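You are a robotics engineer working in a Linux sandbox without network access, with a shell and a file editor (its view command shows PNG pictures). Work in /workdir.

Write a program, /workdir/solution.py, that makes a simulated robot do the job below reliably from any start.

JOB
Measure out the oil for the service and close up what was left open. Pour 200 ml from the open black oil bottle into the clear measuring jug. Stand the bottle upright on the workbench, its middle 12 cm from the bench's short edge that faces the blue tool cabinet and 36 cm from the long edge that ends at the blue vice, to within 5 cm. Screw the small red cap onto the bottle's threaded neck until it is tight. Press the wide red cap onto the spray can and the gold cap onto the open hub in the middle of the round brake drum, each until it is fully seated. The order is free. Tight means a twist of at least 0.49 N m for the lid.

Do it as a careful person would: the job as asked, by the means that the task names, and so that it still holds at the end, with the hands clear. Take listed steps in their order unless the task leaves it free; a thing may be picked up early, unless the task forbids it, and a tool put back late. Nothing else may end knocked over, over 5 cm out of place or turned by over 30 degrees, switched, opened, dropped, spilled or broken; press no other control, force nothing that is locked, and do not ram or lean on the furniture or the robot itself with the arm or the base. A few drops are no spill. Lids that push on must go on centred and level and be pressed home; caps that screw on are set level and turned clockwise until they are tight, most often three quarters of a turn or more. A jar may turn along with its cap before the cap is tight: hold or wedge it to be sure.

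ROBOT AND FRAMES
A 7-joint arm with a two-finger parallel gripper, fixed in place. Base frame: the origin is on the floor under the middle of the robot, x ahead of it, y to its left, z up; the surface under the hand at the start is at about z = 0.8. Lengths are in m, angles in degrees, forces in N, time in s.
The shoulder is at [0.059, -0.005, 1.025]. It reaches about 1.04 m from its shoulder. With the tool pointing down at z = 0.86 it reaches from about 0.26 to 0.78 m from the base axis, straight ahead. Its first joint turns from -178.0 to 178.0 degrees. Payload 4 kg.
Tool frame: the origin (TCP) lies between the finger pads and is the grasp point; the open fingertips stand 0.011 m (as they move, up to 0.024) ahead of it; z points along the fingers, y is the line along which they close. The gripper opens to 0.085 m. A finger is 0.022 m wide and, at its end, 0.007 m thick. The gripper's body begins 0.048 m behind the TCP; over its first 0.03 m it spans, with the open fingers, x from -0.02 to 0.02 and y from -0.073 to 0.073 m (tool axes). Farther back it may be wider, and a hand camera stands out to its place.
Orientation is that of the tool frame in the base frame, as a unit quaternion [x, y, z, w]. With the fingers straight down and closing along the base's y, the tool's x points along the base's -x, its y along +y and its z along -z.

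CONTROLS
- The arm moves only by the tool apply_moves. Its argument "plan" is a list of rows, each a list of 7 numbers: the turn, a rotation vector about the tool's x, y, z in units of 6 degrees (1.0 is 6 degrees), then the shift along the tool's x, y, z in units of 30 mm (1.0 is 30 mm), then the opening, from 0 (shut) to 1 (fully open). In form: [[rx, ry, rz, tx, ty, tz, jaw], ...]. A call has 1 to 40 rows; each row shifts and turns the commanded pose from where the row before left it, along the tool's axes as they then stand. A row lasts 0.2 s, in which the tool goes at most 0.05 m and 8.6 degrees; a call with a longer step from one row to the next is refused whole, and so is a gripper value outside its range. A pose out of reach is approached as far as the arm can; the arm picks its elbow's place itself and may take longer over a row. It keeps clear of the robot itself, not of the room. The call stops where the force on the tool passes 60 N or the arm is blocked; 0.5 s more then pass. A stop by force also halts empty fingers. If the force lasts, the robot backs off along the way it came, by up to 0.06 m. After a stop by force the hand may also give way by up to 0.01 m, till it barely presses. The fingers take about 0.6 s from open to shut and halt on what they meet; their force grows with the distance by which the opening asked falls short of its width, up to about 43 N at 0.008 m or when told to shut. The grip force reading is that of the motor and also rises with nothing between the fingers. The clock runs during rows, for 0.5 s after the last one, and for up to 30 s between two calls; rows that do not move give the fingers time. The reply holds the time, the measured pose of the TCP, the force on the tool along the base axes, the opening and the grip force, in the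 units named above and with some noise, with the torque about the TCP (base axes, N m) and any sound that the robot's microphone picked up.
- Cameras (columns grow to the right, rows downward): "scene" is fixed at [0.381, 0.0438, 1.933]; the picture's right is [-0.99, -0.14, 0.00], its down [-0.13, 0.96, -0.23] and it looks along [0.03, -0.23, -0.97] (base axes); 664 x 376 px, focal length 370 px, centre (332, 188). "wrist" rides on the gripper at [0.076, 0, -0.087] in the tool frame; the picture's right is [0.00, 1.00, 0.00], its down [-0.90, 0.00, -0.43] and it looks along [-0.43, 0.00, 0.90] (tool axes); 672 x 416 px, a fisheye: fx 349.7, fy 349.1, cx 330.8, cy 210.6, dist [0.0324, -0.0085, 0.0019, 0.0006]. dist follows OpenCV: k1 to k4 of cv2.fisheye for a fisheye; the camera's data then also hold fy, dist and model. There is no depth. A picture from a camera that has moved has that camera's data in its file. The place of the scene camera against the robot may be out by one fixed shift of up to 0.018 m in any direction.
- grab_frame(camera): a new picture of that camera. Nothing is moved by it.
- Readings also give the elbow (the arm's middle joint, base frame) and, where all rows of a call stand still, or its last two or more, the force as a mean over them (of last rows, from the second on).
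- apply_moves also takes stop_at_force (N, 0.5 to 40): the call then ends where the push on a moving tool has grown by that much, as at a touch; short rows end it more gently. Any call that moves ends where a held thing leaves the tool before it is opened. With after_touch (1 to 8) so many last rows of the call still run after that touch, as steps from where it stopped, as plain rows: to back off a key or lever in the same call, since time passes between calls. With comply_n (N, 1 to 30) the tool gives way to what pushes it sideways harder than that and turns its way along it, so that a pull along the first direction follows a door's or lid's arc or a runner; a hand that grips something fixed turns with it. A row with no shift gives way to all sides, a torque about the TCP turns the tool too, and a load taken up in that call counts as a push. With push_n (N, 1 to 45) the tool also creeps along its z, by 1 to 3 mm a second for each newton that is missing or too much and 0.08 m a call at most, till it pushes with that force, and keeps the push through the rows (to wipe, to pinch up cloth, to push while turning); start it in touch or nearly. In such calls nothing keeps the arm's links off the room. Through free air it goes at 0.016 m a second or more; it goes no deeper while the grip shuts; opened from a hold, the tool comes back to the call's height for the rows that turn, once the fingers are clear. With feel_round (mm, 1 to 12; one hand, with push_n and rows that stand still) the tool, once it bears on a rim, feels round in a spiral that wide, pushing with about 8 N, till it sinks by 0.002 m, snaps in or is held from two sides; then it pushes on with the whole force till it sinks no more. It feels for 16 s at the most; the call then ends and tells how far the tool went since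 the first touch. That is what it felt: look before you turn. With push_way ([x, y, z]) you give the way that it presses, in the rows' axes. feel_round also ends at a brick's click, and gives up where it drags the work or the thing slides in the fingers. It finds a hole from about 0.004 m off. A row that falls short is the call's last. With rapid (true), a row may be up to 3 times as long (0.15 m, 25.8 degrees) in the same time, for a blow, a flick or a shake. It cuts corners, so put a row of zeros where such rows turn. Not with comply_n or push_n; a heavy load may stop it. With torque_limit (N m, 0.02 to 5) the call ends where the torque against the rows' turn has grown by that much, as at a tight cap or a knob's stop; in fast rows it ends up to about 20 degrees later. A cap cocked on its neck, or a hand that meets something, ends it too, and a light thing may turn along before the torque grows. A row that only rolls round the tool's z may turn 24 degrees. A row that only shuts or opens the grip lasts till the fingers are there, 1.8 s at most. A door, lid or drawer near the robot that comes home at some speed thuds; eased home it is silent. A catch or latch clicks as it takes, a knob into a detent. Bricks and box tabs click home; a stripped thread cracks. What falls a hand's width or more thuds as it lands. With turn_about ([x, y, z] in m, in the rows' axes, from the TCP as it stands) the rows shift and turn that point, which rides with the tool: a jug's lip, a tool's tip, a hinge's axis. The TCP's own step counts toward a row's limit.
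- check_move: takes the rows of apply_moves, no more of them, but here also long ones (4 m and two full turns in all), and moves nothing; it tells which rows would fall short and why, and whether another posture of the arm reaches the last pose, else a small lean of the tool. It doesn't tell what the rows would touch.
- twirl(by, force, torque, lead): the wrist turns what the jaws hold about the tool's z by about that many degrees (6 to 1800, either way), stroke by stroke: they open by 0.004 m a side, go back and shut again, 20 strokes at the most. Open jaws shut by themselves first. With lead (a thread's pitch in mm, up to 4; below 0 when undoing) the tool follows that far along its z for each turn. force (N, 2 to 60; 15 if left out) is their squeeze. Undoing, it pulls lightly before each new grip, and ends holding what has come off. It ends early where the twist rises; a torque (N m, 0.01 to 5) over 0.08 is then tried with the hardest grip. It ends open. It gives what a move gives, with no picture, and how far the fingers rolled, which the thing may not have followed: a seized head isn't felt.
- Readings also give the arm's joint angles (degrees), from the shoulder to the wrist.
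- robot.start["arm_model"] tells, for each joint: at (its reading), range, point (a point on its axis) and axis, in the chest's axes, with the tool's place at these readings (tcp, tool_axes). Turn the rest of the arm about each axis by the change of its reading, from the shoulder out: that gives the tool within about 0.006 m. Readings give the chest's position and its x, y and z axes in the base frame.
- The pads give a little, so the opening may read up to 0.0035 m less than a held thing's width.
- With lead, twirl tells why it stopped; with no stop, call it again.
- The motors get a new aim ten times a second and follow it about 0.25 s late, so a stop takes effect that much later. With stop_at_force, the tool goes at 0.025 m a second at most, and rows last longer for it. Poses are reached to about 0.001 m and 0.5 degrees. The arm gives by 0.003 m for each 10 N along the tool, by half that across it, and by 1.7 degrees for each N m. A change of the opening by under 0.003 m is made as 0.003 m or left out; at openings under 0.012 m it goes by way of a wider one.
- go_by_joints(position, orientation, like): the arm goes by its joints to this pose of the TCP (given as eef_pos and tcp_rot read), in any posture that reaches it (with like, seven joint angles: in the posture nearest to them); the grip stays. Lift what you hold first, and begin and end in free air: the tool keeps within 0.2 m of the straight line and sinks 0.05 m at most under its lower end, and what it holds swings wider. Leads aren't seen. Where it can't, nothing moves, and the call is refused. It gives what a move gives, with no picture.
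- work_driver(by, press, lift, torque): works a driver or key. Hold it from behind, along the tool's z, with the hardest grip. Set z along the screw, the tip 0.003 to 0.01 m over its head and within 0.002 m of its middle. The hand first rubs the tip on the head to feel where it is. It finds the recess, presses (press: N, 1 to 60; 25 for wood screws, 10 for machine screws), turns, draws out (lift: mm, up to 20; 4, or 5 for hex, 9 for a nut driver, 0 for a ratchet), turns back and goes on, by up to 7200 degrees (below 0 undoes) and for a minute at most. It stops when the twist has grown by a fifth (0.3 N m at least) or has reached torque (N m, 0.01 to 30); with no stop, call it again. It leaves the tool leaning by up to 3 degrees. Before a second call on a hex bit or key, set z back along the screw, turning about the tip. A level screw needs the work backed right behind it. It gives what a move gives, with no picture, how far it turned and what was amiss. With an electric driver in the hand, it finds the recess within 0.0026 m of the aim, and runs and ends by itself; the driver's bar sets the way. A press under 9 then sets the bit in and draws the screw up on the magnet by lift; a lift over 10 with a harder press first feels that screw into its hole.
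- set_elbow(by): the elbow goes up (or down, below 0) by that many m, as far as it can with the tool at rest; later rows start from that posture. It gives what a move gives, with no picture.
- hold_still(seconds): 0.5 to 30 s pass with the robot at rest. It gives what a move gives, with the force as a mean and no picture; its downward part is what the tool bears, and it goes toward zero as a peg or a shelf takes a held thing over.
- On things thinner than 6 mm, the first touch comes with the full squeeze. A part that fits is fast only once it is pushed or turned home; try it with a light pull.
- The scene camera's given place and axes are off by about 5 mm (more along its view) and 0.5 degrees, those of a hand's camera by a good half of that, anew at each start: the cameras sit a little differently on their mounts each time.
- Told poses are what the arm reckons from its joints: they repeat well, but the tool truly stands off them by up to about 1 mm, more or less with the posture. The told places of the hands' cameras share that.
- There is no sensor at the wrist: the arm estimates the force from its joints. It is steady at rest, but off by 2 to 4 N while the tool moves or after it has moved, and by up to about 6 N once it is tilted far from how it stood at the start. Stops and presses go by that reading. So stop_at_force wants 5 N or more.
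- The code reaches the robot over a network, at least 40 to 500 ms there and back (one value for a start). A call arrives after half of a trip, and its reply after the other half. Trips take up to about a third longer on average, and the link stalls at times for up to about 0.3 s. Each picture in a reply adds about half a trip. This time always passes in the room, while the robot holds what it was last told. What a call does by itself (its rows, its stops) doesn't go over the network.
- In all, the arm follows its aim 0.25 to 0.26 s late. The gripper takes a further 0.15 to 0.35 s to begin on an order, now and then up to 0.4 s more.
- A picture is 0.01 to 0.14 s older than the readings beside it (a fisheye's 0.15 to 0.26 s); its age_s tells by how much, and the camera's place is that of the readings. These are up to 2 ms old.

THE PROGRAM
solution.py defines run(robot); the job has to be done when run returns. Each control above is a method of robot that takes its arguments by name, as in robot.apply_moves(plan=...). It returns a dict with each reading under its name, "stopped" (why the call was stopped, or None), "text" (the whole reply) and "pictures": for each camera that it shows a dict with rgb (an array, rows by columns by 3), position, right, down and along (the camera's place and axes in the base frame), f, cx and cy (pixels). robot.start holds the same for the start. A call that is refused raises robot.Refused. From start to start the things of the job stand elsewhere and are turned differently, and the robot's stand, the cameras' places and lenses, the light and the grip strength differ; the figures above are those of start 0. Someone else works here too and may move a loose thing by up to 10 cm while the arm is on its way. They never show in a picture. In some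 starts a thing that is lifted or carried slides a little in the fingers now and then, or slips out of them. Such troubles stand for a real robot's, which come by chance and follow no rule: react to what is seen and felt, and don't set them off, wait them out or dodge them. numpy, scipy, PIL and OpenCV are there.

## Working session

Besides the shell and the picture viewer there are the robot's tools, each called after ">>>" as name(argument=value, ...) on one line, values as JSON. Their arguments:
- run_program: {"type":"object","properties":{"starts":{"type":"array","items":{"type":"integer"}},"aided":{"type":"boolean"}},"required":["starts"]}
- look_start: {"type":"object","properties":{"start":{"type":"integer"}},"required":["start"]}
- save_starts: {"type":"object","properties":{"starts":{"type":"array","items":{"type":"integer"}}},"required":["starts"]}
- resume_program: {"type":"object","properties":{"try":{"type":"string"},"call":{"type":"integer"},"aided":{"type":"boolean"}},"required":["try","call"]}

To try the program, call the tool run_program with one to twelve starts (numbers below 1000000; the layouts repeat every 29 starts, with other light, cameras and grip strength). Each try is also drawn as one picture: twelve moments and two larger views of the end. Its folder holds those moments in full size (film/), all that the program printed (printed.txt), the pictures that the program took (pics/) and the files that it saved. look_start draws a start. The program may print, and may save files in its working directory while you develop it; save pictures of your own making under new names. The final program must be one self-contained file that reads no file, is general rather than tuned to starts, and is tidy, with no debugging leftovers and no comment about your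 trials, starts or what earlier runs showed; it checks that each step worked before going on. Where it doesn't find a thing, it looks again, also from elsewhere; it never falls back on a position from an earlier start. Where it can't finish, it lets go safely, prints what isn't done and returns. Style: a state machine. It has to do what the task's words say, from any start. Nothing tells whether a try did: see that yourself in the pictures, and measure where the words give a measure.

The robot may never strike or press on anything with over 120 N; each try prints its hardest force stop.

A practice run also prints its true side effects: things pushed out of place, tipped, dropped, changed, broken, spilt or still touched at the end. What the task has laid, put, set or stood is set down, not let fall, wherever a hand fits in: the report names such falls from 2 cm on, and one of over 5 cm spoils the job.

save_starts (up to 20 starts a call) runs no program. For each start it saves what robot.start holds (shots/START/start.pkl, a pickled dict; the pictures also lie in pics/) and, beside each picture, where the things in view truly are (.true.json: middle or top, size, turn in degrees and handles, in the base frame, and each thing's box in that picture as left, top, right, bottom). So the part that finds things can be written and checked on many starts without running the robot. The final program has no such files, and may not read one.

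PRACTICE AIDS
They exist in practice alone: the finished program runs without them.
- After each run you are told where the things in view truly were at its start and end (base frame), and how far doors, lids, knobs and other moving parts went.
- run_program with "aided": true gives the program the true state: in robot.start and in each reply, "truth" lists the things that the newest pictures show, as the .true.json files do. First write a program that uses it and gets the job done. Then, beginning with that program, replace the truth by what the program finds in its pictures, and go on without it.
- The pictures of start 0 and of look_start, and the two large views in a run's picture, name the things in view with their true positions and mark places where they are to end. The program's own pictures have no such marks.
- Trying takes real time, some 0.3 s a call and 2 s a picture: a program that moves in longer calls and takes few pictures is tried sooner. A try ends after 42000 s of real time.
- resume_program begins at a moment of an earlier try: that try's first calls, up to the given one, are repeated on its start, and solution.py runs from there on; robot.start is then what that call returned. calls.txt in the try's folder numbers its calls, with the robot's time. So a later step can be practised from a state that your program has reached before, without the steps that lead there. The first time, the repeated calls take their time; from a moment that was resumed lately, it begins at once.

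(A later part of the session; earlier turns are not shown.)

View /workdir/dev/v.png

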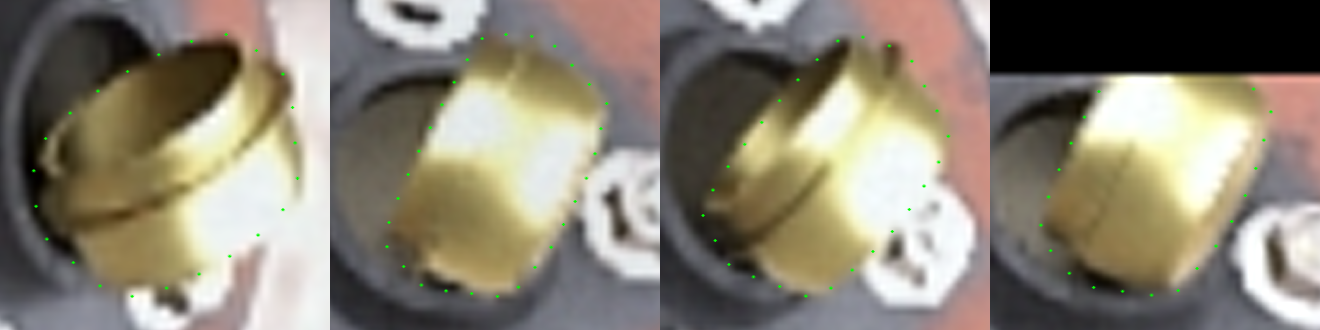

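```bash
cd /workdir; wc -l dev/p[0-9]_*.py; cat dev/p6_job.py
```

```text
  108 dev/p1_geometry.py
  357 dev/p2_motion.py
  193 dev/p3_view.py
  310 dev/p4_find.py
  298 dev/p5_eye.py
  734 dev/p6_job.py
 2000 total
# --------------------------------------------------------------------------------------------------------- oil

OIL_WANTED, OIL_NEWTONS_PER_ML = 200, 0.00853
DRY_TILT, STEEPEST = 55, 102
# The millilitres that the bottle keeps at each tilt, with a broad side down.
TILTS = (0, 45, 60, 65, 70, 73, 76, 78, 80, 82, 94, STEEPEST)
KEPT = (949, 940, 913, 890, 852, 817, 765, 717, 648, 564, 84, 0)


class Gauge:
    """Reckons how much oil has run out, by weighing many guesses of the bottle's fill and of the flow."""

    def __init__(self, poured=0.0, left=None):
        """Begins with what is in the jug, and with what an earlier gauge took to be left in the bottle."""
        guesses = np.meshgrid(np.arange(150.0, 940, 3), np.geomspace(8, 26, 9), (0.85, 0.93, 1, 1.08, 1.16))
        self.left, self.briskness, self.scale = (guess.ravel() for guess in guesses)
        self.out = np.full(len(self.left), poured)
        self.misfit = ((self.left - left) / 25) ** 2 if left else 0 * self.left
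        self.time, self.rest = 0.0, []

    def excess(self, tilt):
        """What each guess has over the lip's level."""
        return np.maximum(0, self.scale * (self.left - np.interp(tilt, TILTS, KEPT)))

    def flow(self, tilt):
        return self.briskness * (self.excess(tilt) / 100) ** 1.5

    def advance(self, tilt, time):
        """Lets the oil run at this tilt up to a time."""
        for _ in range(8):
            flowed = self.flow(tilt) * max(0, time - self.time) / 8
            self.out, self.left = self.out + flowed, self.left - flowed / self.scale
        self.time = max(time, self.time)

    def weigh(self, newtons):
        """Takes in a force reading. Only those of one rest can be compared, since any move shifts them."""
        self.rest.append(newtons / OIL_NEWTONS_PER_ML - self.out)

    def misfits(self):
        return self.misfit + (len(self.rest) * np.var(self.rest, 0) / 3.0 ** 2 if self.rest else 0)

    def end_rest(self):
        self.misfit, self.rest = self.misfits(), []

    def weights(self):
        misfits = self.misfits()
        weights = np.exp((misfits.min() - misfits) / 2)
        return weights / weights.sum()

    def poured(self, tilt, ahead):
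        """The millilitres that will be in the jug so many seconds ahead."""
        return float(self.weights() @ (self.out + ahead * self.flow(tilt)))

    def head(self, tilt):
        return float(self.weights() @ self.excess(tilt))

    def remains(self):
        return float(self.weights() @ self.left)

    def tilt_for(self, excess):
        """The tilt at which this much, and hardly more, stands over the lip's level."""
        order = np.argsort(self.left)
        most = self.left[order][np.searchsorted(np.cumsum(self.weights()[order]), 0.97)]
        return float(np.interp(most - excess, KEPT[::-1], TILTS[::-1]))


# --------------------------------------------------------------------------------------------------------- job

# How a thing is held: its width as the jaws read it, the opening asked, the fingers' height over its foot.
Hold = namedtuple("Hold", "width ask low")
HOLDS = {"gold cap": Hold(0.0496, 0, 0.012), "wide cap": Hold(0.0625, 0.056, 0.012),
         "small cap": Hold(0.0393, 0, 0.003), "can": Hold(0.066, 0.06, 0.108), "bottle": Hold(0.033, 0, 0.199)}
SIDE_HOLD = Hold(0.0552, 0, 0.125)
# What a cap goes on, the height of that seat's top and of the cap's foot when it is on, and the push that sets it.
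Cap = namedtuple("Cap", "seat rim home push")
CAPS = {"gold cap": Cap("drum", 0.068, 0.060, 24), "wide cap": Cap("can", 0.161, 0.130, 14),
        "small cap": Cap("bottle", 0.223, 0.205, 18)}
# Each thing that is carried, as balls about its foot.
LOADS = {"gold cap": np.array([[0, 0, 0.015, 0.028]]), "wide cap": np.array([[0, 0, 0.022, 0.036]]),
         "small cap": np.array([[0, 0, 0.011, 0.021]]),
         "can": np.array([[0, 0, z, 0.033] for z in (0.02, 0.055, 0.09, 0.128)]),
         "bottle": np.array([[x, 0, z, 0.029] for x in (-0.032, 0, 0.032) for z in (0.02, 0.052, 0.084, 0.116, 0.148)]
                            + [[0, 0, 0.2, 0.022]])}
KILOGRAMS = {"gold cap": 0.05, "wide cap": 0.01, "small cap": 0.01, "can": 0.3, "bottle": 0.78}
OPEN = 0.085
TIGHT_TORQUE = 0.49
GOAL_FROM_CORNER = np.array([-0.12, -0.36, 0])
WEDGE_FROM_VICE = np.array([-0.092, -0.035, 0])
DUTIES = {"gold cap": "the gold cap is not pressed home on the hub",
          "wide cap": "the wide cap is not pressed home on the spray can",
          "oil": "the oil is not measured out",
          "small cap": "the small cap is not tight on the bottle",
          "bottle": "the bottle does not stand at its place"}
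AFTER = {"small cap": "oil", "bottle": "small cap"}


def top_grip(name, azimuth, lean):
    """The tool's pose that holds a round thing from above, about the thing's foot."""
    hold, rot = HOLDS[name], leaning(azimuth, lean)
    edge = 0.011 * min(1, lean / 25)
    height = hold.low + (0.011 - edge) * np.sin(np.radians(lean))
    return height * UP - rot @ [-edge, 0, fingertip(hold.width)], rot


def side_grip(end, pitch):
    """The tool's pose that holds the bottle by its broad faces, coming from one end."""
    return SIDE_HOLD.low * UP - 0.026 * heading(end), leaning(end, 90 - pitch)


def tip_grip(name, tilt, azimuth, lean, width):
    """The tool's pose, about the foot of a fallen cap, that takes it by its middle with the very fingertips."""
    half, rot = SHAPES[name].height / 2, turn([0, 1, 0], -tilt) @ leaning(azimuth, lean)
    return half * UP - (fingertip(width) + 0.011 - half) * rot[:, 2], rot


def tipped(jug, way, side, tilt):
    """The bottle's pose when it tips toward the azimuth way, one broad side down, its lip over the jug."""
    rot = turn(UP, way + 90 * side) @ turn([1, 0, 0], side * tilt)
    height = np.interp(tilt, (0, 30, 45, 60, 75, 100), (0.315, 0.285, 0.26, 0.235, 0.21, 0.195))
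    lip = jug + height * UP - np.interp(tilt, (0, 30, 45), (0.11, 0.05, 0.02)) * heading(way)
    return lip - rot @ [0, -side * 0.0165, 0.21], rot


def standing(grip, foot, azimuth):
    """The tool's pose, facing the azimuth, at which a thing in this grip stands upright on a place."""
    return chain((foot, turn(UP, azimuth - facing(grip[1]))), grip)


def as_load(name, pose):
    """A thing's balls in the tool frame, given its pose there."""
    balls = LOADS[name]
    return np.column_stack([balls[:, :3] @ pose[1].T + pose[0], balls[:, 3], [KILOGRAMS[name] / len(balls)] * len(balls)])


def taking(name):
    """The planner's limits for ways_to_take: the thing is no obstacle, and at the end its weight hangs on the tool."""
    return {"skip": (name, "bench"), "load": np.array([[0, 0, 0, 0, KILOGRAMS[name]]]), "laden": (4,)}


def ways_to_take(name, pose, grips, back=0.0):
    """Paths down to each grip on a thing and up again, beginning where the fingers are well above it."""
    top, paths = max((part @ pose[1][2]).max() for part in SHAPES[name].parts) + pose[0][2], []
    for grip in grips:
        tool = chain(pose, grip)
        before, lift = backed(tool, back), top - tool[0][2] + 0.06
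        paths.append([raised(before, lift), raised(before, lift / 2), before, tool, raised(tool, 0.05)])
    return paths


def ways_down(poses, grip):
    """Paths that bring a thing in this grip down to each pose, and take the empty hand away."""
    downs = [chain(pose, grip) for pose in poses]
    return [[raised(down, 0.12), raised(down, 0.06), down] + [raised(backed(down, 0.02), by) for by in (0, 0.08, 0.17)]
            for down in downs]


def ways_to_pour(jug, grip):
    """Paths that tip the bottle over the jug, their costs, and for each the first arguments of tipped()."""
    choices = [(jug + lift * UP, way, side) for lift in (0, 0.035, 0.07) for way in range(0, 360, 10) for side in (1, -1)]
    tilts = np.linspace(0, STEEPEST, 8)
    return ([[chain(tipped(*choice, tilt), grip) for tilt in tilts] for choice in choices],
            [50 * (place - jug)[2] for place, _, _ in choices], choices)


class Job:
    """The state machine. Each state is a method that returns the next state; a Trouble leads to recover."""

    def __init__(self, robot):
        self.robot, self.room = robot, Room()
        self.arm = Arm(robot, self.room)
        self.eye = Eye(robot, self.arm, self.room)
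        self.oil, self.oil_left, self.oil_unread = 0.0, None, False
        self.todo, self.duty = list(DUTIES), "survey"
        self.seated = set()
        self.failures, self.moves = Counter(), Counter()
        self.can_stood = self.spout = None

    def run(self):
        state = self.survey
        while state:
            try:
                state = state()
            except (Trouble, self.robot.Refused) as trouble:
                print("%s: %s" % (state.__name__, trouble))
                self.failures[self.duty] += 1
                state = self.recover if sum(self.failures.values()) < 30 else None
        for duty in self.todo:
            print("Not done:", DUTIES[duty])

    # States: the course of the job

    def survey(self):
        """Finds the things on the bench, looking again from other places for those that are missed."""
        self.duty = "survey"
        covered = self.seated | {CAPS[name].seat for name in self.seated - {"small cap"}}
        names = [name for name in LOOSE if name not in covered]
        for swing in (0, 12, -12):
            names = self.eye.survey(names, swing + 4 * self.failures["survey"])
            if not names:
                break
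        return self.choose

    def choose(self):
        hopeful = [duty for duty in self.todo if self.failures[duty] < 5]
        ready = [duty for duty in hopeful if AFTER.get(duty) not in hopeful]
        if not ready:
            return self.finish
        self.duty = min(ready, key=lambda duty: (duty not in self.seated, self.failures[duty]))
        if self.duty in self.seated:
            return self.wedge if self.duty == "small cap" else self.check_cap
        if self.duty == "oil":
            return self.check_oil if self.oil_unread else self.take_bottle
        return self.check_bottle if self.duty == "bottle" else self.take_cap

    def recover(self):
        """Frees the hand of whatever it still holds, and begins anew with a look at the bench."""
        arm = self.arm
        arm.wait()
        name = next(iter(self.eye.held), None)
        if name and arm.grips() and name not in self.seated:
            self.moves["unload"] += 1
            if self.moves["unload"] < 4:
                self.unload(name)
            else:
                arm.touch(raised(arm.pose, -0.5), 7)
        self.moves["unload"] = 0
        self.let_go()
        for _ in range(2):
            arm.rise(0.05)
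        return self.survey if self.failures["survey"] < 3 else self.finish

    def finish(self):
        self.arm.rise(0.05)

    # States: the caps

    def take_cap(self):
        name, cap = self.duty, CAPS[self.duty]
        seat = self.eye.place_of(cap.seat)
        pose = self.eye.look_at(name)
        grips, costs = [], []
        for lean in (0,) if name == "small cap" else (0, 15, 25, 35, 45, 55):
            grip = top_grip(name, 0, lean)
            onward = self.arm.price(self.ways_onto(seat, grip), skip=(cap.seat, name), load=as_load(name, undo(grip)))
            grips += [top_grip(name, azimuth, lean) for azimuth in AROUND]
            costs += [onward + lean / 60] * len(AROUND)
        if min(costs) == np.inf:
            raise Trouble("the hand can't get at the %s" % cap.seat)
        if tilt_of(pose) == 0 and self.price_of_taking(name, pose, grips, costs) < np.inf:
            self.take(name, grips, costs, HOLDS[name])
            return self.set_cap
        if tilt_of(pose) == 0 and self.shift_can(name, grips, costs):
            return self.take_cap
        return self.fetch_cap

    def fetch_cap(self):
        """Brings a cap that has fallen over, or stands in an awkward place, to a free place and nearer to upright."""
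        name, eye = self.duty, self.eye
        self.count(name, 8, "the %s does not come to stand upright" % name)
        tilt, height = tilt_of(eye.things[name]), SHAPES[name].height
        ways = [(HOLDS[name], (0, 180), (0,) if tilt == 90 else AROUND)]
        if tilt == 90:
            ways.append((Hold(height, height - 0.008, 0), (90, -90), (0,)))
        poses, prices = self.spare_poses(name)
        for hold, azimuths, spins in ways:
            grips, costs, plain = [], [], []
            for azimuth in azimuths:
                for lean in (-45, -35, 0, 20, 35, 45, 55):
                    grip = tip_grip(name, tilt, azimuth, lean, hold.width)
                    onward = self.arm.price(ways_down(poses, grip), prices, skip=(name, "bench"))
                    grips += [chain((np.zeros(3), turn(UP, spin)), grip) for spin in spins]
                    costs += [onward + abs(lean) / 100] * len(spins)
                    plain += [grip] * len(spins)
            if self.price_of_taking(name, eye.things[name], grips, costs) < np.inf:
                self.hold(name, undo(plain[self.take(name, grips, costs, hold)]))
                self.put_down(name, poses, prices)
                return self.take_cap
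        raise Trouble("the hand can't get at the %s" % name)

    def set_cap(self):
        arm, eye, name, cap = self.arm, self.eye, self.duty, CAPS[self.duty]
        paths = self.ways_onto(eye.place_of(cap.seat), undo(eye.held[name]))
        path = paths[arm.reach(paths, skip=(cap.seat,))]
        view = self.watch_load(name)
        moved = eye.spot(cap.seat, view)
        if moved is None:
            raise Trouble("the %s is not where it was" % cap.seat)
        if moved > 0.015:
            return self.set_cap
        foot = at(eye.place_of(cap.seat), cap.home)
        home = standing(undo(eye.held[name]), foot, facing(path[2][1]))
        arm.trace([raised(home, cap.rim - cap.home + 0.03)])
        arm.trace([raised(home, cap.rim - cap.home + 0.008)], 0.02)
        arm.sounds = ""
        arm.touch(raised(home, -0.003), 7)
        if arm.p[2] > home[0][2] + 0.0065:
            arm.press(10, 5, feel_round=6)
        self.check_hold(name, HOLDS[name])
        if arm.p[2] > home[0][2] + 0.0065:
            raise Trouble("the %s does not go onto its seat" % name)
        self.seated.add(name)
        if name == "small cap":
            return self.run_down
        eye.note(name, (foot, LEVEL))
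        arm.press(cap.push, 10)
        self.let_go()
        arm.withdraw(0.08)
        return self.check_cap

    def check_cap(self):
        """A push-on cap is home when it shows on its seat and has been heard to snap."""
        self.seated.discard(self.duty)
        self.eye.look_at(self.duty)
        if self.eye.place_of(self.duty)[2] < BENCH_Z + 0.05:
            raise Trouble("the %s has come off its seat" % self.duty)
< truncated lines 324-440 >
...w in range(-90, 91, 30)]
            self.shift("bottle", poses, [self.price_of_taking("bottle", pose, grips, costs, 0.02) for pose in poses])
            return self.take_bottle
        self.take("bottle", grips, costs, SIDE_HOLD, 0.02)
        return self.find_jug if self.duty == "oil" else self.stand_bottle

    def find_jug(self):
        """With the bottle upright in the hand, looks where the jug stands."""
        arm, eye = self.arm, self.eye
        grip, jug = undo(eye.held["bottle"]), eye.place_of("jug")
        paths, costs = [], []
        for azimuth in AROUND:
            for height in (0.05, 0.11, 0.17):
                for column in (125, 537):
                    p, rot = standing(grip, at(jug, height), azimuth)
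                    paths.append([eye.sighting(jug + 0.04 * UP, rot, (column, 215), p[2])])
                    costs.append(10 * height + 5 * eye.blocked(paths[-1][0], jug + 0.02 * UP, ("jug",)))
        arm.reach(paths, costs, grip[1][2], least=0.02, wanted=0.05)
        view = self.watch_load("bottle")
        moved = eye.spot("jug", view)
        if moved is None:
            raise Trouble("the jug is not where it was")
        if moved > 0.03:
            return self.find_jug
        return self.aim if self.fit_to_pour() else self.stand_bottle

    def aim(self):
        """Brings the lip over the jug, short of the tilt at which oil runs, and looks whether all is still in place."""
        arm, eye = self.arm, self.eye
        grip = undo(eye.held["bottle"])
        paths, costs, choices = ways_to_pour(eye.place_of("jug"), grip)
        self.spout = choices[arm.reach(paths, costs, grip[1][2], wanted=0.02)]
        self.watch_load("bottle")
        if self.fit_to_pour():
            self.tip(DRY_TILT)
            moved = eye.spot("jug", self.watch_load("bottle"))
            if self.fit_to_pour() and (moved or 0) < 0.012:
                return self.pour
            self.tip(0)
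        self.count("aim", 6, "the bottle does not come to hang right over the jug")
        return self.find_jug

    def pour(self):
        """Tips the bottle step by step, and meters the oil by how the load lightens while the arm is at rest."""
        arm, gauge = self.arm, Gauge(self.oil, self.oil_left)
        target, steps = OIL_WANTED - 4, 0
        try:
            self.tip(gauge.tilt_for(min(80, target - self.oil + 30)))
            gauge.advance(0, arm.reply["time"] - 0.1)
            arm.wait()
            while (missing := target - gauge.poured(self.tilt(), 1.4)) > 0 and len(gauge.rest) < 25 and steps < 20:
                was = self.tilt()
                if len(gauge.rest) >= 4 and gauge.head(was) < min(35, 2 * missing):
                    gauge.end_rest()
                    self.tip(max(was + 0.5, gauge.tilt_for(min(125, missing + 30))))
                    gauge.advance(was, arm.reply["time"] - 0.1)
                    steps += 1
                weight = arm.wait(0.7)[2]
                gauge.advance(self.tilt(), arm.reply["time"] - 0.35)
                gauge.weigh(weight)
        finally:
            gauge.end_rest()
            gauge.advance(self.tilt(), arm.reply["time"] + 0.9)
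            self.oil, self.oil_left, self.oil_unread = gauge.poured(0, 0), gauge.remains(), True
            if arm.grips():
                self.tip(0)
        return self.stand_bottle

    def stand_bottle(self):
        self.put_down("bottle", *self.goal_poses())
        return self.choose

    def check_oil(self):
        """Reads how much the jug holds; where its level can't be made out, what was metered has to do."""
        seen = self.eye.oil_in_jug() or self.eye.oil_in_jug()
        self.oil, self.oil_unread = self.oil if seen is None else seen, False
        print("The jug holds %.0f ml, as %s." % (self.oil, "metered" if seen is None else "seen"))
        if self.oil > OIL_WANTED - 8:
            self.todo.remove("oil")
        else:
            self.count("top up", 4, "the oil does not reach its mark")
        return self.choose

    # Places and ways

    def goal(self):
        return self.eye.corner[0] + self.eye.corner[1] @ GOAL_FROM_CORNER

    def goal_poses(self):
        """Poses of the bottle at and close around its goal, with their costs."""
        choices = [(offset, yaw) for offset in [np.zeros(3), *circle(0.022, 6)] for yaw in AROUND[::2]]
        return ([(self.goal() + offset, self.eye.corner[1] @ turn(UP, yaw)) for offset, yaw in choices],
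                [40 * np.linalg.norm(offset) for offset, _ in choices])

    def spare_poses(self, name):
        """Poses at free places, with their costs. Failing better, a cap may lie there with its top to the robot."""
        choices = [(place, tilt, yaw) for place in self.eye.free_places() for yaw in AROUND[1::2]
                   for tilt in ((0, 90) if name in CAPS else (0,))]
        return ([resting(name, place, tilt, azimuth_of(-place) + yaw) for place, tilt, yaw in choices],
                [tilt / 90 * (5 + abs(yaw) / 60) for _, tilt, yaw in choices])

    def ways_onto(self, seat, grip):
        """Paths that bring the cap onto its seat, each beginning where the seat is in view."""
        cap, paths = CAPS[self.duty], []
        for azimuth in AROUND:
            home = standing(grip, at(seat, cap.home), azimuth_of(seat) + azimuth)
            over = raised(home, cap.rim - cap.home + 0.03)
            look = self.eye.sighting(at(seat, cap.rim), home[1], (331, 130), over[0][2] + 0.04)
            turns = [rolled(home, by) for by in range(50, 301, 50)] if self.duty == "small cap" else []
            paths.append([look, over, home] + turns)
        return paths

    def price_of_taking(self, name, pose, grips, costs, back=0.0):
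        return self.arm.price(ways_to_take(name, pose, grips, back), costs, **taking(name))

    # Steps that the states share

    def take(self, name, grips, costs, hold, back=0.0, lift=0.05):
        """Grips a thing in the best of several ways (the tool's poses about its foot), lifts it and tells which."""
        arm, eye = self.arm, self.eye
        tilt = tilt_of(eye.things[name])
        for _ in range(4):
            index = arm.reach(ways_to_take(name, eye.things[name], grips, back), costs, **taking(name))
            view = eye.snap()
            moved = eye.spot(name, view)
            if moved is None:
                eye.look_at(name)
            elif not eye.follow_others(name, view) and moved < 0.008:
                break
        else:
            raise Trouble("the %s does not stay in place" % name)
        if tilt_of(eye.things[name]) != tilt:
            raise Trouble("the %s has turned over" % name)
        over, _, before, tool, _ = ways_to_take(name, eye.things[name], [grips[index]], back)[0]
        arm.trace([over])
        eye.handled.add(name)
        if arm.touch(before, 10) or (back and arm.touch(tool, 10)):
            raise Trouble("the hand met something on its way to the %s" % name)
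        arm.grip(hold.ask)
        p, rot = chain(undo(arm.pose), eye.things[name])
        self.hold(name, (p - (p + rot @ (grips[index][0][2] * UP))[1] * LEVEL[1], rot))
        self.check_hold(name, hold)
        arm.trace([raised(arm.pose, lift)], 0.015)
        self.check_hold(name, hold)
        return index

    def shift_can(self, name, grips, costs):
        """Sets the spray can a little aside, if that makes room for the hand at a cap. Tells whether it did."""
        eye = self.eye
        if self.moves["can"] > 2 or "wide cap" in self.seated or apart(eye.place_of("can"), eye.place_of(name)) > 0.2:
            return False
        can = eye.look_at("can")
        if not self.moves["can"]:
            self.can_stood = can[0]
        poses, prices = [(self.can_stood + offset, LEVEL) for offset in circle(0.04, 12)], []
        for pose in poses:
            eye.note("can", pose)
            prices.append(self.price_of_taking(name, eye.things[name], grips, costs))
        eye.note("can", can)
        if min(prices) < np.inf:
            self.shift("can", poses, prices)
        return min(prices) < np.inf

    def shift(self, name, poses, costs):
        """Takes a thing from above, carries it low over the bench and stands it at the best of several poses."""
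        arm, start = self.arm, self.eye.things[name]
        if min(costs) == np.inf:
            raise Trouble("there is no better place for the %s" % name)
        leans = (25, 35, 50) if name == "can" else (0, 20, 35)
        grips = [top_grip(name, azimuth, lean) for lean in leans for azimuth in AROUND]
        self.moves[name] += 1
        self.take(name, grips, np.repeat(leans, len(AROUND)) / 100, HOLDS[name], lift=0.018)
        grip, paths, prices = undo(self.eye.held[name]), [], []
        now = chain(raised(arm.pose, -0.018), self.eye.held[name])
        if apart(now[0], start[0]) > 0.01:
            raise Trouble("the %s was moved" % name)
        for pose, cost in zip(poses, costs):
            for lift in (0.018, 0.05, 0.1, 0.18):
                way = [raised(step, lift) for step in (now, *line(now, pose, count=6))] + [pose, raised(pose, 0.07)]
                paths.append([chain(step, grip) for step in way])
                prices.append(cost + 15 * lift + 3 * apart(now[0], pose[0]) + angle_between(now[1], pose[1]) / 300)
        options = arm.options(paths, prices, ("bench",), here=True, wanted=0.02, least=0.004)
        if not options:
            raise Trouble("no way found to set the %s aside" % name)
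        *way, down, clear = paths[options[0][1]]
        arm.trace(way, 0.015, 5)
        self.set_down(name, down)
        arm.trace([clear], 0.02)

    def count(self, move, most, complaint):
        """Keeps a move from being repeated without end."""
        self.moves[move] += 1
        if self.moves[move] > most:
            raise Trouble(complaint)

    def check_hold(self, name, hold):
        if not self.arm.grips() or abs(self.arm.width - hold.width) > 0.005:
            raise Trouble("the fingers don't hold the %s" % name)

    def hold(self, name, pose):
        self.eye.forget(name)
        self.eye.held = {name: pose}
        self.arm.load = as_load(name, pose)

    def let_go(self):
        self.arm.grip(OPEN)
        self.eye.held, self.eye.dangles, self.arm.load = {}, False, NO_LOAD

    def watch_load(self, name):
        """Looks whether the load has slid in the fingers. Gives the view, with the load masked out."""
        view = self.eye.snap()
        if not self.arm.grips():
            raise Trouble("the %s has left the fingers" % name)
        self.hold(name, self.eye.refit_load(name, view))
        return self.eye.past_load(view)

    def unload(self, name):
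        """Sets the load down right below if it hangs low over a vacant place, and else at a free place."""
        arm, eye = self.arm, self.eye
        self.watch_load(name)
        if not eye.dangles:
            arm.withdraw(0.02)
        pose = chain(arm.pose, eye.held[name])
        rest = settled(name, pose)
        balls = as_load(name, rest)
        vacant = eye.on_bench(rest[0][:2], 0.035) and self.room.gap(balls[:, :3], balls[:, 3], ("bench",)) > 0
        if vacant and pose[0][2] < rest[0][2] + 0.08 and angle_between(pose[1], rest[1]) < 25:
            self.set_down(name, chain(rest, undo(eye.held[name])))
        else:
            arm.rise(0.04)
            self.put_down(name, *self.spare_poses(name))

    def put_down(self, name, poses, costs):
        """Carries the load to the best of several poses, sets it down there and takes the hand away."""
        arm, eye = self.arm, self.eye
        for _ in range(3):
            before = eye.held[name]
            index = arm.reach(ways_down(poses, undo(before)), costs, None if name in CAPS else before[1][:, 2],
                              skip=("bench",), laden=range(3))
            if name in CAPS:
                break
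            if not eye.follow_others(name, self.watch_load(name)) and angle_between(before[1], eye.held[name][1]) < 3:
                break
        path = ways_down([poses[index]], undo(eye.held[name]))[0]
        self.set_down(name, path[2])
        arm.trace([backed(arm.pose, 0.02), path[-1]], 0.02)

    def set_down(self, name, down):
        """Lowers the load until the bench bears it, and lets go."""
        arm, doubt = self.arm, 0.045 if self.eye.dangles else 0.015
        arm.trace([raised(down, min(arm.p[2] - down[0][2], 0.05))], 0.02)
        if not arm.touch(raised(down, -doubt), 7) or arm.p[2] > down[0][2] + doubt:
            raise Trouble("the %s does not come to stand" % name)
        self.eye.note(name, settled(name, chain(arm.pose, self.eye.held[name])))
        self.let_go()

    def fit_to_pour(self):
        """Whether the fingers are still well on the bottle's flat sides."""
        place = undo(self.eye.held["bottle"])[0]
        return abs(place[0]) < 0.036 and place[2] < SIDE_HOLD.low + 0.016 and self.arm.width > SIDE_HOLD.width - 0.002

    def tilt(self):
        return slant(chain(self.arm.pose, self.eye.held["bottle"]))

    def tip(self, end):
        """Tips the bottle to this tilt, along the way that keeps its lip over the jug."""
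        start, grip = self.tilt(), undo(self.eye.held["bottle"])
        tilts = np.linspace(start, end, 2 + int(abs(end - start) / 5))[1:]
        self.arm.trace([chain(tipped(*self.spout, tilt), grip) for tilt in tilts], 0.045, 8)

    def twist(self, by, **options):
        """Turns the tool clockwise about the vertical and gives the torque against that."""
        self.arm.follow([(self.arm.p, turn(UP, -by) @ self.arm.rot)], 0.004, 0.51 * abs(by), **options)
        return self.arm.reply["torque"][2]

    def tighten(self, snug, vice_axes):
        """Bears down on the bottle, its foot against the vice, and turns its cap. Tells whether that came tight.

        The torque's reading errs anew after every move, so means are compared: in free air, and under load.
        """
        arm, free = self.arm, self.arm.pose
        toward, along, _ = vice_axes.T
        slack = []
        for _ in range(3):
            self.twist(-6)
            slack += [self.twist(2) for _ in range(3)]
        arm.trace([raised((snug[0] - 0.006 * toward, snug[1]), 0.008), raised(snug, 0.004)], 0.004)
        push = float(np.clip(0.55 * arm.reply["grasp_force"], 14, 22))
        arm.press(push, 8)
        cap, lean = arm.p - 0.008 * UP, turn(along, -4)
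        arm.follow([(cap + lean @ (arm.p - cap) + 0.002 * toward - 0.004 * along, lean @ arm.rot)], 0.004, 2, push_n=push)
        readings, most = [], 0.0
        while len(readings) < 20 and most < TIGHT_TORQUE + 0.22:
            readings.append(self.twist(2, push_n=push) - np.mean(slack))
            most = max(most, sum(readings[-5:]) / 5)
        upright = leaning(facing(arm.rot), 0)
        arm.withdraw(0.012)
        arm.trace([(free[0], upright)], 0.006, 2)
        return most > TIGHT_TORQUE + 0.09


def run(robot):
    Job(robot).run()
```

```bash
cd /workdir; cat dev/p5_eye.py
```

```text
# What takes up room around each thing's foot: (x, y of one end, x, y of the other, radius, height).
BULK = {
    "small cap": [(0, 0, 0, 0, 0.02, 0.022)],
    "wide cap": [(0, 0, 0, 0, 0.033, 0.046)],
    "gold cap": [(0, 0, 0, 0, 0.028, 0.03)],
    "drum": [(0, 0, 0, 0, 0.094, 0.049), (0, 0, 0, 0, 0.068, 0.068)],
    "can": [(0, 0, 0, 0, 0.033, 0.145), (0, 0, 0, 0, 0.015, 0.161)],
    "jug": [(0, 0, 0, 0, 0.06, 0.145), (-0.06, 0, 0.09, 0, 0.013, 0.145)],
    "bottle": [(-0.032, 0, 0.032, 0, 0.029, 0.175), (0, 0, 0, 0, 0.022, 0.226)],
    "vice": [(0, -0.02, 0, 0.02, 0.065, 0.015), (-0.04, -0.06, -0.04, 0.06, 0.025, 0.015),
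             (0.04, -0.06, 0.04, 0.06, 0.025, 0.015), (-0.045, -0.02, -0.045, 0.02, 0.02, 0.07),
             (-0.02, 0, 0.09, 0, 0.042, 0.1), (0.057, -0.05, 0.057, 0.05, 0.035, 0.127),
             (0.13, -0.07, 0.13, 0.07, 0.015, 0.1)],
}
LOOSE = ("drum", "bottle", "jug", "can", "wide cap", "gold cap", "small cap")
CLUTTER_HEIGHT = 0.08
AROUND = range(-165, 181, 15)
# The camera's places for a survey: distance from the base axis, azimuth from the bench's middle, height, lean.
SURVEY = ((0.43, -22, 0.55, -18), (0.43, 22, 0.55, -18), (0.53, 24, 0.52, -3), (0.66, 15, 0.5, 4),
          (0.66, -15, 0.5, 4), (0.53, -24, 0.52, -3))


class Eye:
    """Takes pictures, and keeps track of where the things are and of what the hand holds."""

    def __init__(self, robot, arm, room):
        self.robot, self.arm, self.room = robot, arm, room
        self.lens = Lens(robot.start["pictures"]["wrist"])
        scene = robot.start["pictures"]["scene"]
        place, along = np.array(scene["position"]), np.array(scene["along"])
        self.middle = place + along * (BENCH_Z - place[2]) / along[2]
        self.mount, self.tint, self.corner = np.zeros(6), None, None
        self.bare = None
        self.things, self.held, self.dangles = {}, {}, False
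        self.handled = set()

    def place_of(self, name):
        if name not in self.things:
            raise Trouble("the %s has not been found" % name)
        return self.things[name][0]

    def note(self, name, pose):
        self.things[name] = pose
        foot, rot = pose
        if tilt_of(pose):
            shape, middle = SHAPES[name], middle_of(name, pose)[:2]
            self.room.put(name, (middle, middle, np.hypot(shape.radius, shape.height / 2), 2 * shape.radius))
            return
        self.room.put(name, *[((foot + rot @ [x0, y0, 0])[:2], (foot + rot @ [x1, y1, 0])[:2], radius,
                               foot[2] - BENCH_Z + height) for x0, y0, x1, y1, radius, height in BULK[name]])

    def forget(self, name):
        self.things.pop(name, None)
        self.room.things.pop(name, None)

    def tilts(self, name):
        """How a thing may rest: a cap that the hand has been at may have fallen over."""
        return (0, 90) if name in self.handled and name in TOP_RIMS else (0,)

    def snap(self):
        """A new view, taken at rest."""
        self.arm.wait()
        view = View(self.robot.grab_frame(camera="wrist")["pictures"]["wrist"], self.arm.width, self.mount)
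        if self.tint is not None:
            view.balance(self.tint)
        return view

    def past_load(self, view):
        for name, pose in self.held.items():
            view.hide(SHAPES[name], chain(self.arm.pose, pose))
        return view

    def refit_load(self, name, view):
        """How the load sits in the hand (its pose in the tool frame), seeing that it may have slid on the pads."""
        held, whole = self.held[name], copy(view)
        whole.free = np.ones_like(view.free)
        if name != "bottle":
            return self.refit_cap(name, held, whole)
        if slant(held) < 140:
            return self.refit_bottle(held, whole)
        cap = chain(held, CAP_ON_BOTTLE)
        place, rot = self.refit_cap("small cap", cap, whole)
        return chain((place, rot if angle_between(rot, cap[1]) > 6 else cap[1]), undo(CAP_ON_BOTTLE))

    def refit_cap(self, name, held, view):
        tool, shape = self.arm.pose, SHAPES[name]
        parts, rims = shape.parts, [TOP_RIMS[name]] if name in TOP_RIMS else []
        if name == "wide cap":
            squeeze = LEVEL + ((self.arm.width - 0.002) / 0.0634 - 1) * np.outer(held[1][1], held[1][1])
            parts, rims = [parts[0] @ squeeze], [rims[0] @ squeeze]
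        shape = Shape(shape.sure, shape.height, parts, rims, colour=None if name == "gold cap" else shape.colour)
        guesses = [chain(tool, (held[0] + 0.006 * way[[0, 2, 1]], held[1])) for way in (np.zeros(3), *circle(1, 6))]
        found = [best_fit(shape, [view], guesses, np.array([0.006, 0.001, 0.006, 0.3, spin, 0]), tool[1])
                 for spin in (0.5, 7)]
        pose, quality = found[found[1][1] > 1.1 * found[0][1]]
        return chain(undo(tool), pose) if quality > 0.75 * shape.sure else held

    def refit_bottle(self, held, view):
        """Fits the bottle in a grip from its end: first roughly to softened edges, from many guesses, then finely.

        Where it doesn't show and the jaws have closed in, it has slid down and dangles by its neck.
        """
        tool, shape, soft = self.arm.pose, BOTTLE_IN_HAND, copy(view)
        soft.edges = 3 * cv2.GaussianBlur(view.edges, (0, 0), 4)
        spread = np.array([0.01, 0.001, 0.01, 0.3, 6, 0])
        slid = [chain(tool, chain((np.zeros(3), turn([0, 1, 0], swing)), (held[0] - sunk * held[1][:, 2], held[1])))
                for swing in range(-20, 21, 10) for sunk in (-0.01, 0.005, 0.02, 0.035, 0.05)]
        found = []
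        for guesses, reach in (([chain(tool, held)], 0.3), ([chain(tool, held)], 1), (slid, 1)):
            rough = best_fit(shape, [soft], guesses, reach * spread, tool[1])[0]
            found.append(best_fit(shape, [view], [rough], spread / 5, tool[1]))
        pose, quality = max(found, key=lambda result: result[1])
        self.dangles = quality <= shape.sure and self.arm.width < 0.052
        if self.dangles:
            pose = backed(tool, 0.028)[0] - 0.195 * UP, turn(UP, facing(tool[1]))
        return chain(undo(tool), pose) if quality > shape.sure or self.dangles else held

    def on_bench(self, xy, margin=0.0):
        inside = ((xy - self.corner[0][:2]) @ self.corner[1][:2, :2] < -margin).all(-1)
        return inside & (np.linalg.norm(xy, axis=-1) < 1.08)

    def vacant(self, xy, name):
        """Where on the bench a thing might stand, given the others."""
        room = Room()
        room.things = {other: self.room.things[other] for other, pose in self.things.items()
                       if pose[0][2] < BENCH_Z + 0.05}
        points = np.concatenate([xy, np.full(xy.shape[:-1] + (1,), BENCH_Z + 0.012)], -1)
        return self.on_bench(xy, 0.012) & (room.gap(points[..., None, :], 0, (name, "bench")) > 0.012)

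    def survey(self, names, swing=0.0):
        """Looks over the whole bench from above and notes where these things are. Gives those that it missed."""
        if self.corner is None:
            self.room.put("unknown", (self.middle[:2], self.middle[:2], 2.0, 0.225))
        views = []
        for reach, aside, height, lean in SURVEY:
            choices = [(out, down, inward, roll) for out in (0, 0.06) for down in (0, 0.07) for inward in (0, 0.5)
                       for roll in (0, 25, -25)]
            poses = []
            for out, down, inward, roll in choices:
                azimuth = azimuth_of(self.middle) + swing + aside * (1 - inward)
                place = at((reach + out) * heading(azimuth), height - down)
                poses.append([camera_pose(place, azimuth + roll, lean - 90 * out)])
            self.arm.reach(poses, np.abs(choices) @ [8, 8, 2, 0.02])
            views.append(self.snap())
        if self.corner is None:
            views.append(View(self.robot.start["pictures"]["wrist"]))
            self.mount, self.tint = find_mount(views), bench_tint(views)
            for view in views:
                view.correct(self.mount)
                view.balance(self.tint)
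        chart = Chart(views, 0.6 * heading(azimuth_of(self.middle)), 0.6)
        if self.corner is None:
            self.find_bench(chart)
            self.room.things.pop("unknown")
        known = dict(self.things)
        for name in names:
            self.forget(name)
        for name in names:
            pose, quality = locate(name, chart, lambda xy: self.vacant(xy, name), self.tilts(name))
            if quality > SHAPES[name].sure:
                self.note(name, self.with_handle(views, pose) if name == "jug" else pose)
        missed = [name for name in names if name not in self.things]
        for name in set(missed) & set(known):
            self.note(name, known[name])
        self.map_clutter(chart)
        return missed

    def find_bench(self, chart):
        """Finds the vice, then the two edges that meet at it. The corner's x axis points out over the short edge."""
        vice, quality = locate("vice", chart, lambda xy: np.linalg.norm(xy, axis=-1) < 0.9)
        guess = vice[0] + vice[1] @ [0.065, 0.11, 0], vice[1]
        corner, sharp = best_fit(SHAPES["corner"], chart.views, [guess], level_spread(0.03, 3))
        if quality < SHAPES["vice"].sure or sharp < SHAPES["corner"].sure:
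            raise Trouble("the bench's corner with the vice was not found")
        self.corner = corner
        self.note("vice", fit(SHAPES["vice"], chart.views, (vice[0], corner[1]), level_spread(0.004))[0])

    @staticmethod
    def with_handle(views, jug):
        poses = [(jug[0], turn(UP, yaw)) for yaw in range(0, 360, 30)]
        return best_fit(SHAPES["handle"], views, poses, level_spread(0, 16))[0]

    def map_clutter(self, chart):
        """Whatever is neither bench nor flat blue cloth nor a known thing is taken as something to keep clear of."""
        for view in chart.views:
            for name, pose in self.things.items():
                view.hide(SHAPES[name], pose, 5)
        (bench, count), (cloth, _) = chart.layer("bench", 0.012), chart.layer("blue", 0.012)
        xy = chart.grid.points(0)[..., :2]
        odd = (bench + cloth < 0.25 * count) & self.on_bench(xy, 0.02)
        odd = cv2.morphologyEx(np.uint8(odd), cv2.MORPH_OPEN, np.ones((7, 7)))
        distance = (ndimage.distance_transform_edt(1 - odd) - ndimage.distance_transform_edt(odd)) * chart.grid.cell
        self.room.layers = [(chart.grid, distance, CLUTTER_HEIGHT)] if odd.any() else []
        self.bare = chart.grid, ndimage.distance_transform_edt(cloth < 0.5 * count + 0.1) * chart.grid.cell

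    def free_places(self):
        """The roomiest places on the bare bench within easy reach."""
        grid, bare = self.bare
        points = grid.points(0.02)
        xy, reach = points[..., :2], np.linalg.norm(points[..., :2], axis=-1)
        room = np.minimum(bare, self.room.gap(points[..., None, :], 0, ("bench",)))
        room = np.where(self.on_bench(xy, 0.08) & (reach > 0.35) & (reach < 0.68), room, -1)
        for _ in range(4):
            place = grid.peak(room)[0]
            room[np.linalg.norm(xy - place, axis=-1) < 0.08] = -1
            yield at(place, 0)

    def spot(self, name, view, tilts=()):
        """Finds a thing at or near its last known place. Gives how far it has moved, or None."""
        shape, before = SHAPES[name], self.things[name]

        def nearby(xy):
            return self.vacant(xy, name) & (np.linalg.norm(xy - before[0][:2], axis=-1) < 0.15)

        spin = 6 if name == "bottle" or tilt_of(before) == 90 else 0
        pose, quality = best_fit(shape, [view], [before], level_spread(0.006, spin))
        other, better = locate(name, Chart([view], before[0], 0.22), nearby, tilts or (tilt_of(before),))
        if better > quality + (0.01 if tilt_of(other) == 90 else 0.05):
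            pose, quality = (self.with_handle([view], other) if name == "jug" else other), better
        if quality < shape.sure:
            return None
        self.note(name, pose)
        return apart(pose[0], before[0])

    def follow_others(self, name, view):
        """Finds anew the other things that should show in a view and don't. Tells whether any has moved."""
        moved = []
        for other, pose in list(self.things.items()):
            shape = SHAPES[other]
            if other in LOOSE and other != name and shape.outline(view, pose)[3].mean() > 0.75 \
                    and not self.blocked(self.arm.pose, middle_of(other, pose), (other,)) \
                    and fit(shape, [view], pose, level_spread(0.004), 3)[1] < 0.65 * shape.sure:
                moved.append(self.spot(other, view) or 0)
        return max(moved, default=0) > 0.008

    def sighting(self, target, rot, pixel, tcp_z):
        """The tool's pose with these axes and at this height from which a point shows at a pixel."""
        ray = rot @ CAMERA_AXES.T @ self.lens.ray(pixel)
        lens = rot @ CAMERA_AT
        return target + ray * (tcp_z + lens[2] - target[2]) / min(ray[2], -0.05) - lens, rot

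    def blocked(self, pose, target, skip):
        """Whether something stands between the camera and a point."""
        sight = np.linspace(pose[0] + pose[1] @ CAMERA_AT, target, 12)[:-1]
        return bool(self.room.gap(sight, 0.02, skip) < 0)

    def face(self, name, distance, steep, aside=0.0):
        """Takes the empty hand to where it has a good view of a thing, and gives that view."""
        foot = self.place_of(name)
        target = middle_of(name, self.things[name])
        choices = [(swing, lift) for swing in range(-150, 181, 30) for lift in (0, 15, 30) if steep + lift <= 100]
        poses, costs = [], []
        for swing, lift in choices:
            azimuth, lean = azimuth_of(foot) + swing, 90 - steep - lift
            poses.append([camera_pose(target - distance * leaning(azimuth, lean)[:, 2], azimuth, lean - 8)])
            costs.append(abs(swing - aside) / 90 + lift / 20 + 5 * self.blocked(poses[-1][0], target, (name,)))
        self.arm.reach(poses, costs, least=0.03, wanted=0.07)
        return self.snap()

    def look_at(self, name):
        """Goes and finds a thing anew, if need be from several sides."""
        for distance, aside in ((0.33, 0), (0.4, 50), (0.45, -50)):
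            view = self.face(name, distance, 70, aside)
            if self.spot(name, view, self.tilts(name)) is not None:
                pose = self.things[name]
                if 90 in self.tilts(name) and tilt_of(pose) != 90 and pose[0][2] < BENCH_Z + 0.05:
                    self.note(name, resting(name, pose[0], 180 * shows_hollow(name, view, pose), 0))
                self.follow_others(name, view)
                return self.things[name]
        raise Trouble("the %s is not where it was" % name)

    def look_around(self, name, seat):
        """Looks for a cap that may have fallen onto its seat, or against it. Tells whether it is there."""
        views = [self.face(seat, 0.2 + SHAPES[seat].height / 2, 60, aside) for aside in (0, 90, -90)]
        pose, quality = locate_astray(name, views, self.place_of(seat), SHAPES[seat].height + 0.04)
        if quality > SHAPES[name].sure:
            self.note(name, pose)
        return quality > SHAPES[name].sure

    def oil_in_jug(self):
        """Reads the oil's level from close by, from side after side until three readings agree. None if none do."""
        jug = self.look_at("jug")[0]
        target, readings, taken = jug + 0.03 * UP, [], []
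        choices = [(distance, azimuth) for distance in (0.19, 0.23, 0.28) for azimuth in AROUND]
        poses = [[camera_pose(target - distance * leaning(azimuth, 45)[:, 2], azimuth, 25)]
                 for distance, azimuth in choices]
        costs = [25 * distance + 9 * self.blocked(pose, jug + 0.045 * heading(azimuth + 180), ("jug",))
                 for (distance, azimuth), (pose,) in zip(choices, poses)]
        for _ in range(6):
            stale = [sum(3 * max(0, 1 - abs(wrapped(azimuth - other)) / 40) for other in taken) for _, azimuth in choices]
            taken.append(choices[self.arm.reach(poses, np.add(costs, stale), least=0.025, wanted=0.04)][1])
            readings.append(read_oil(self.snap(), jug))
            known = np.sort([reading for reading in readings if reading is not None])
            if len(known) > 2 and min(known[2:] - known[:-2]) < 9:
                return float(known[np.argmin(known[2:] - known[:-2]):][:3].mean())
        return None
```

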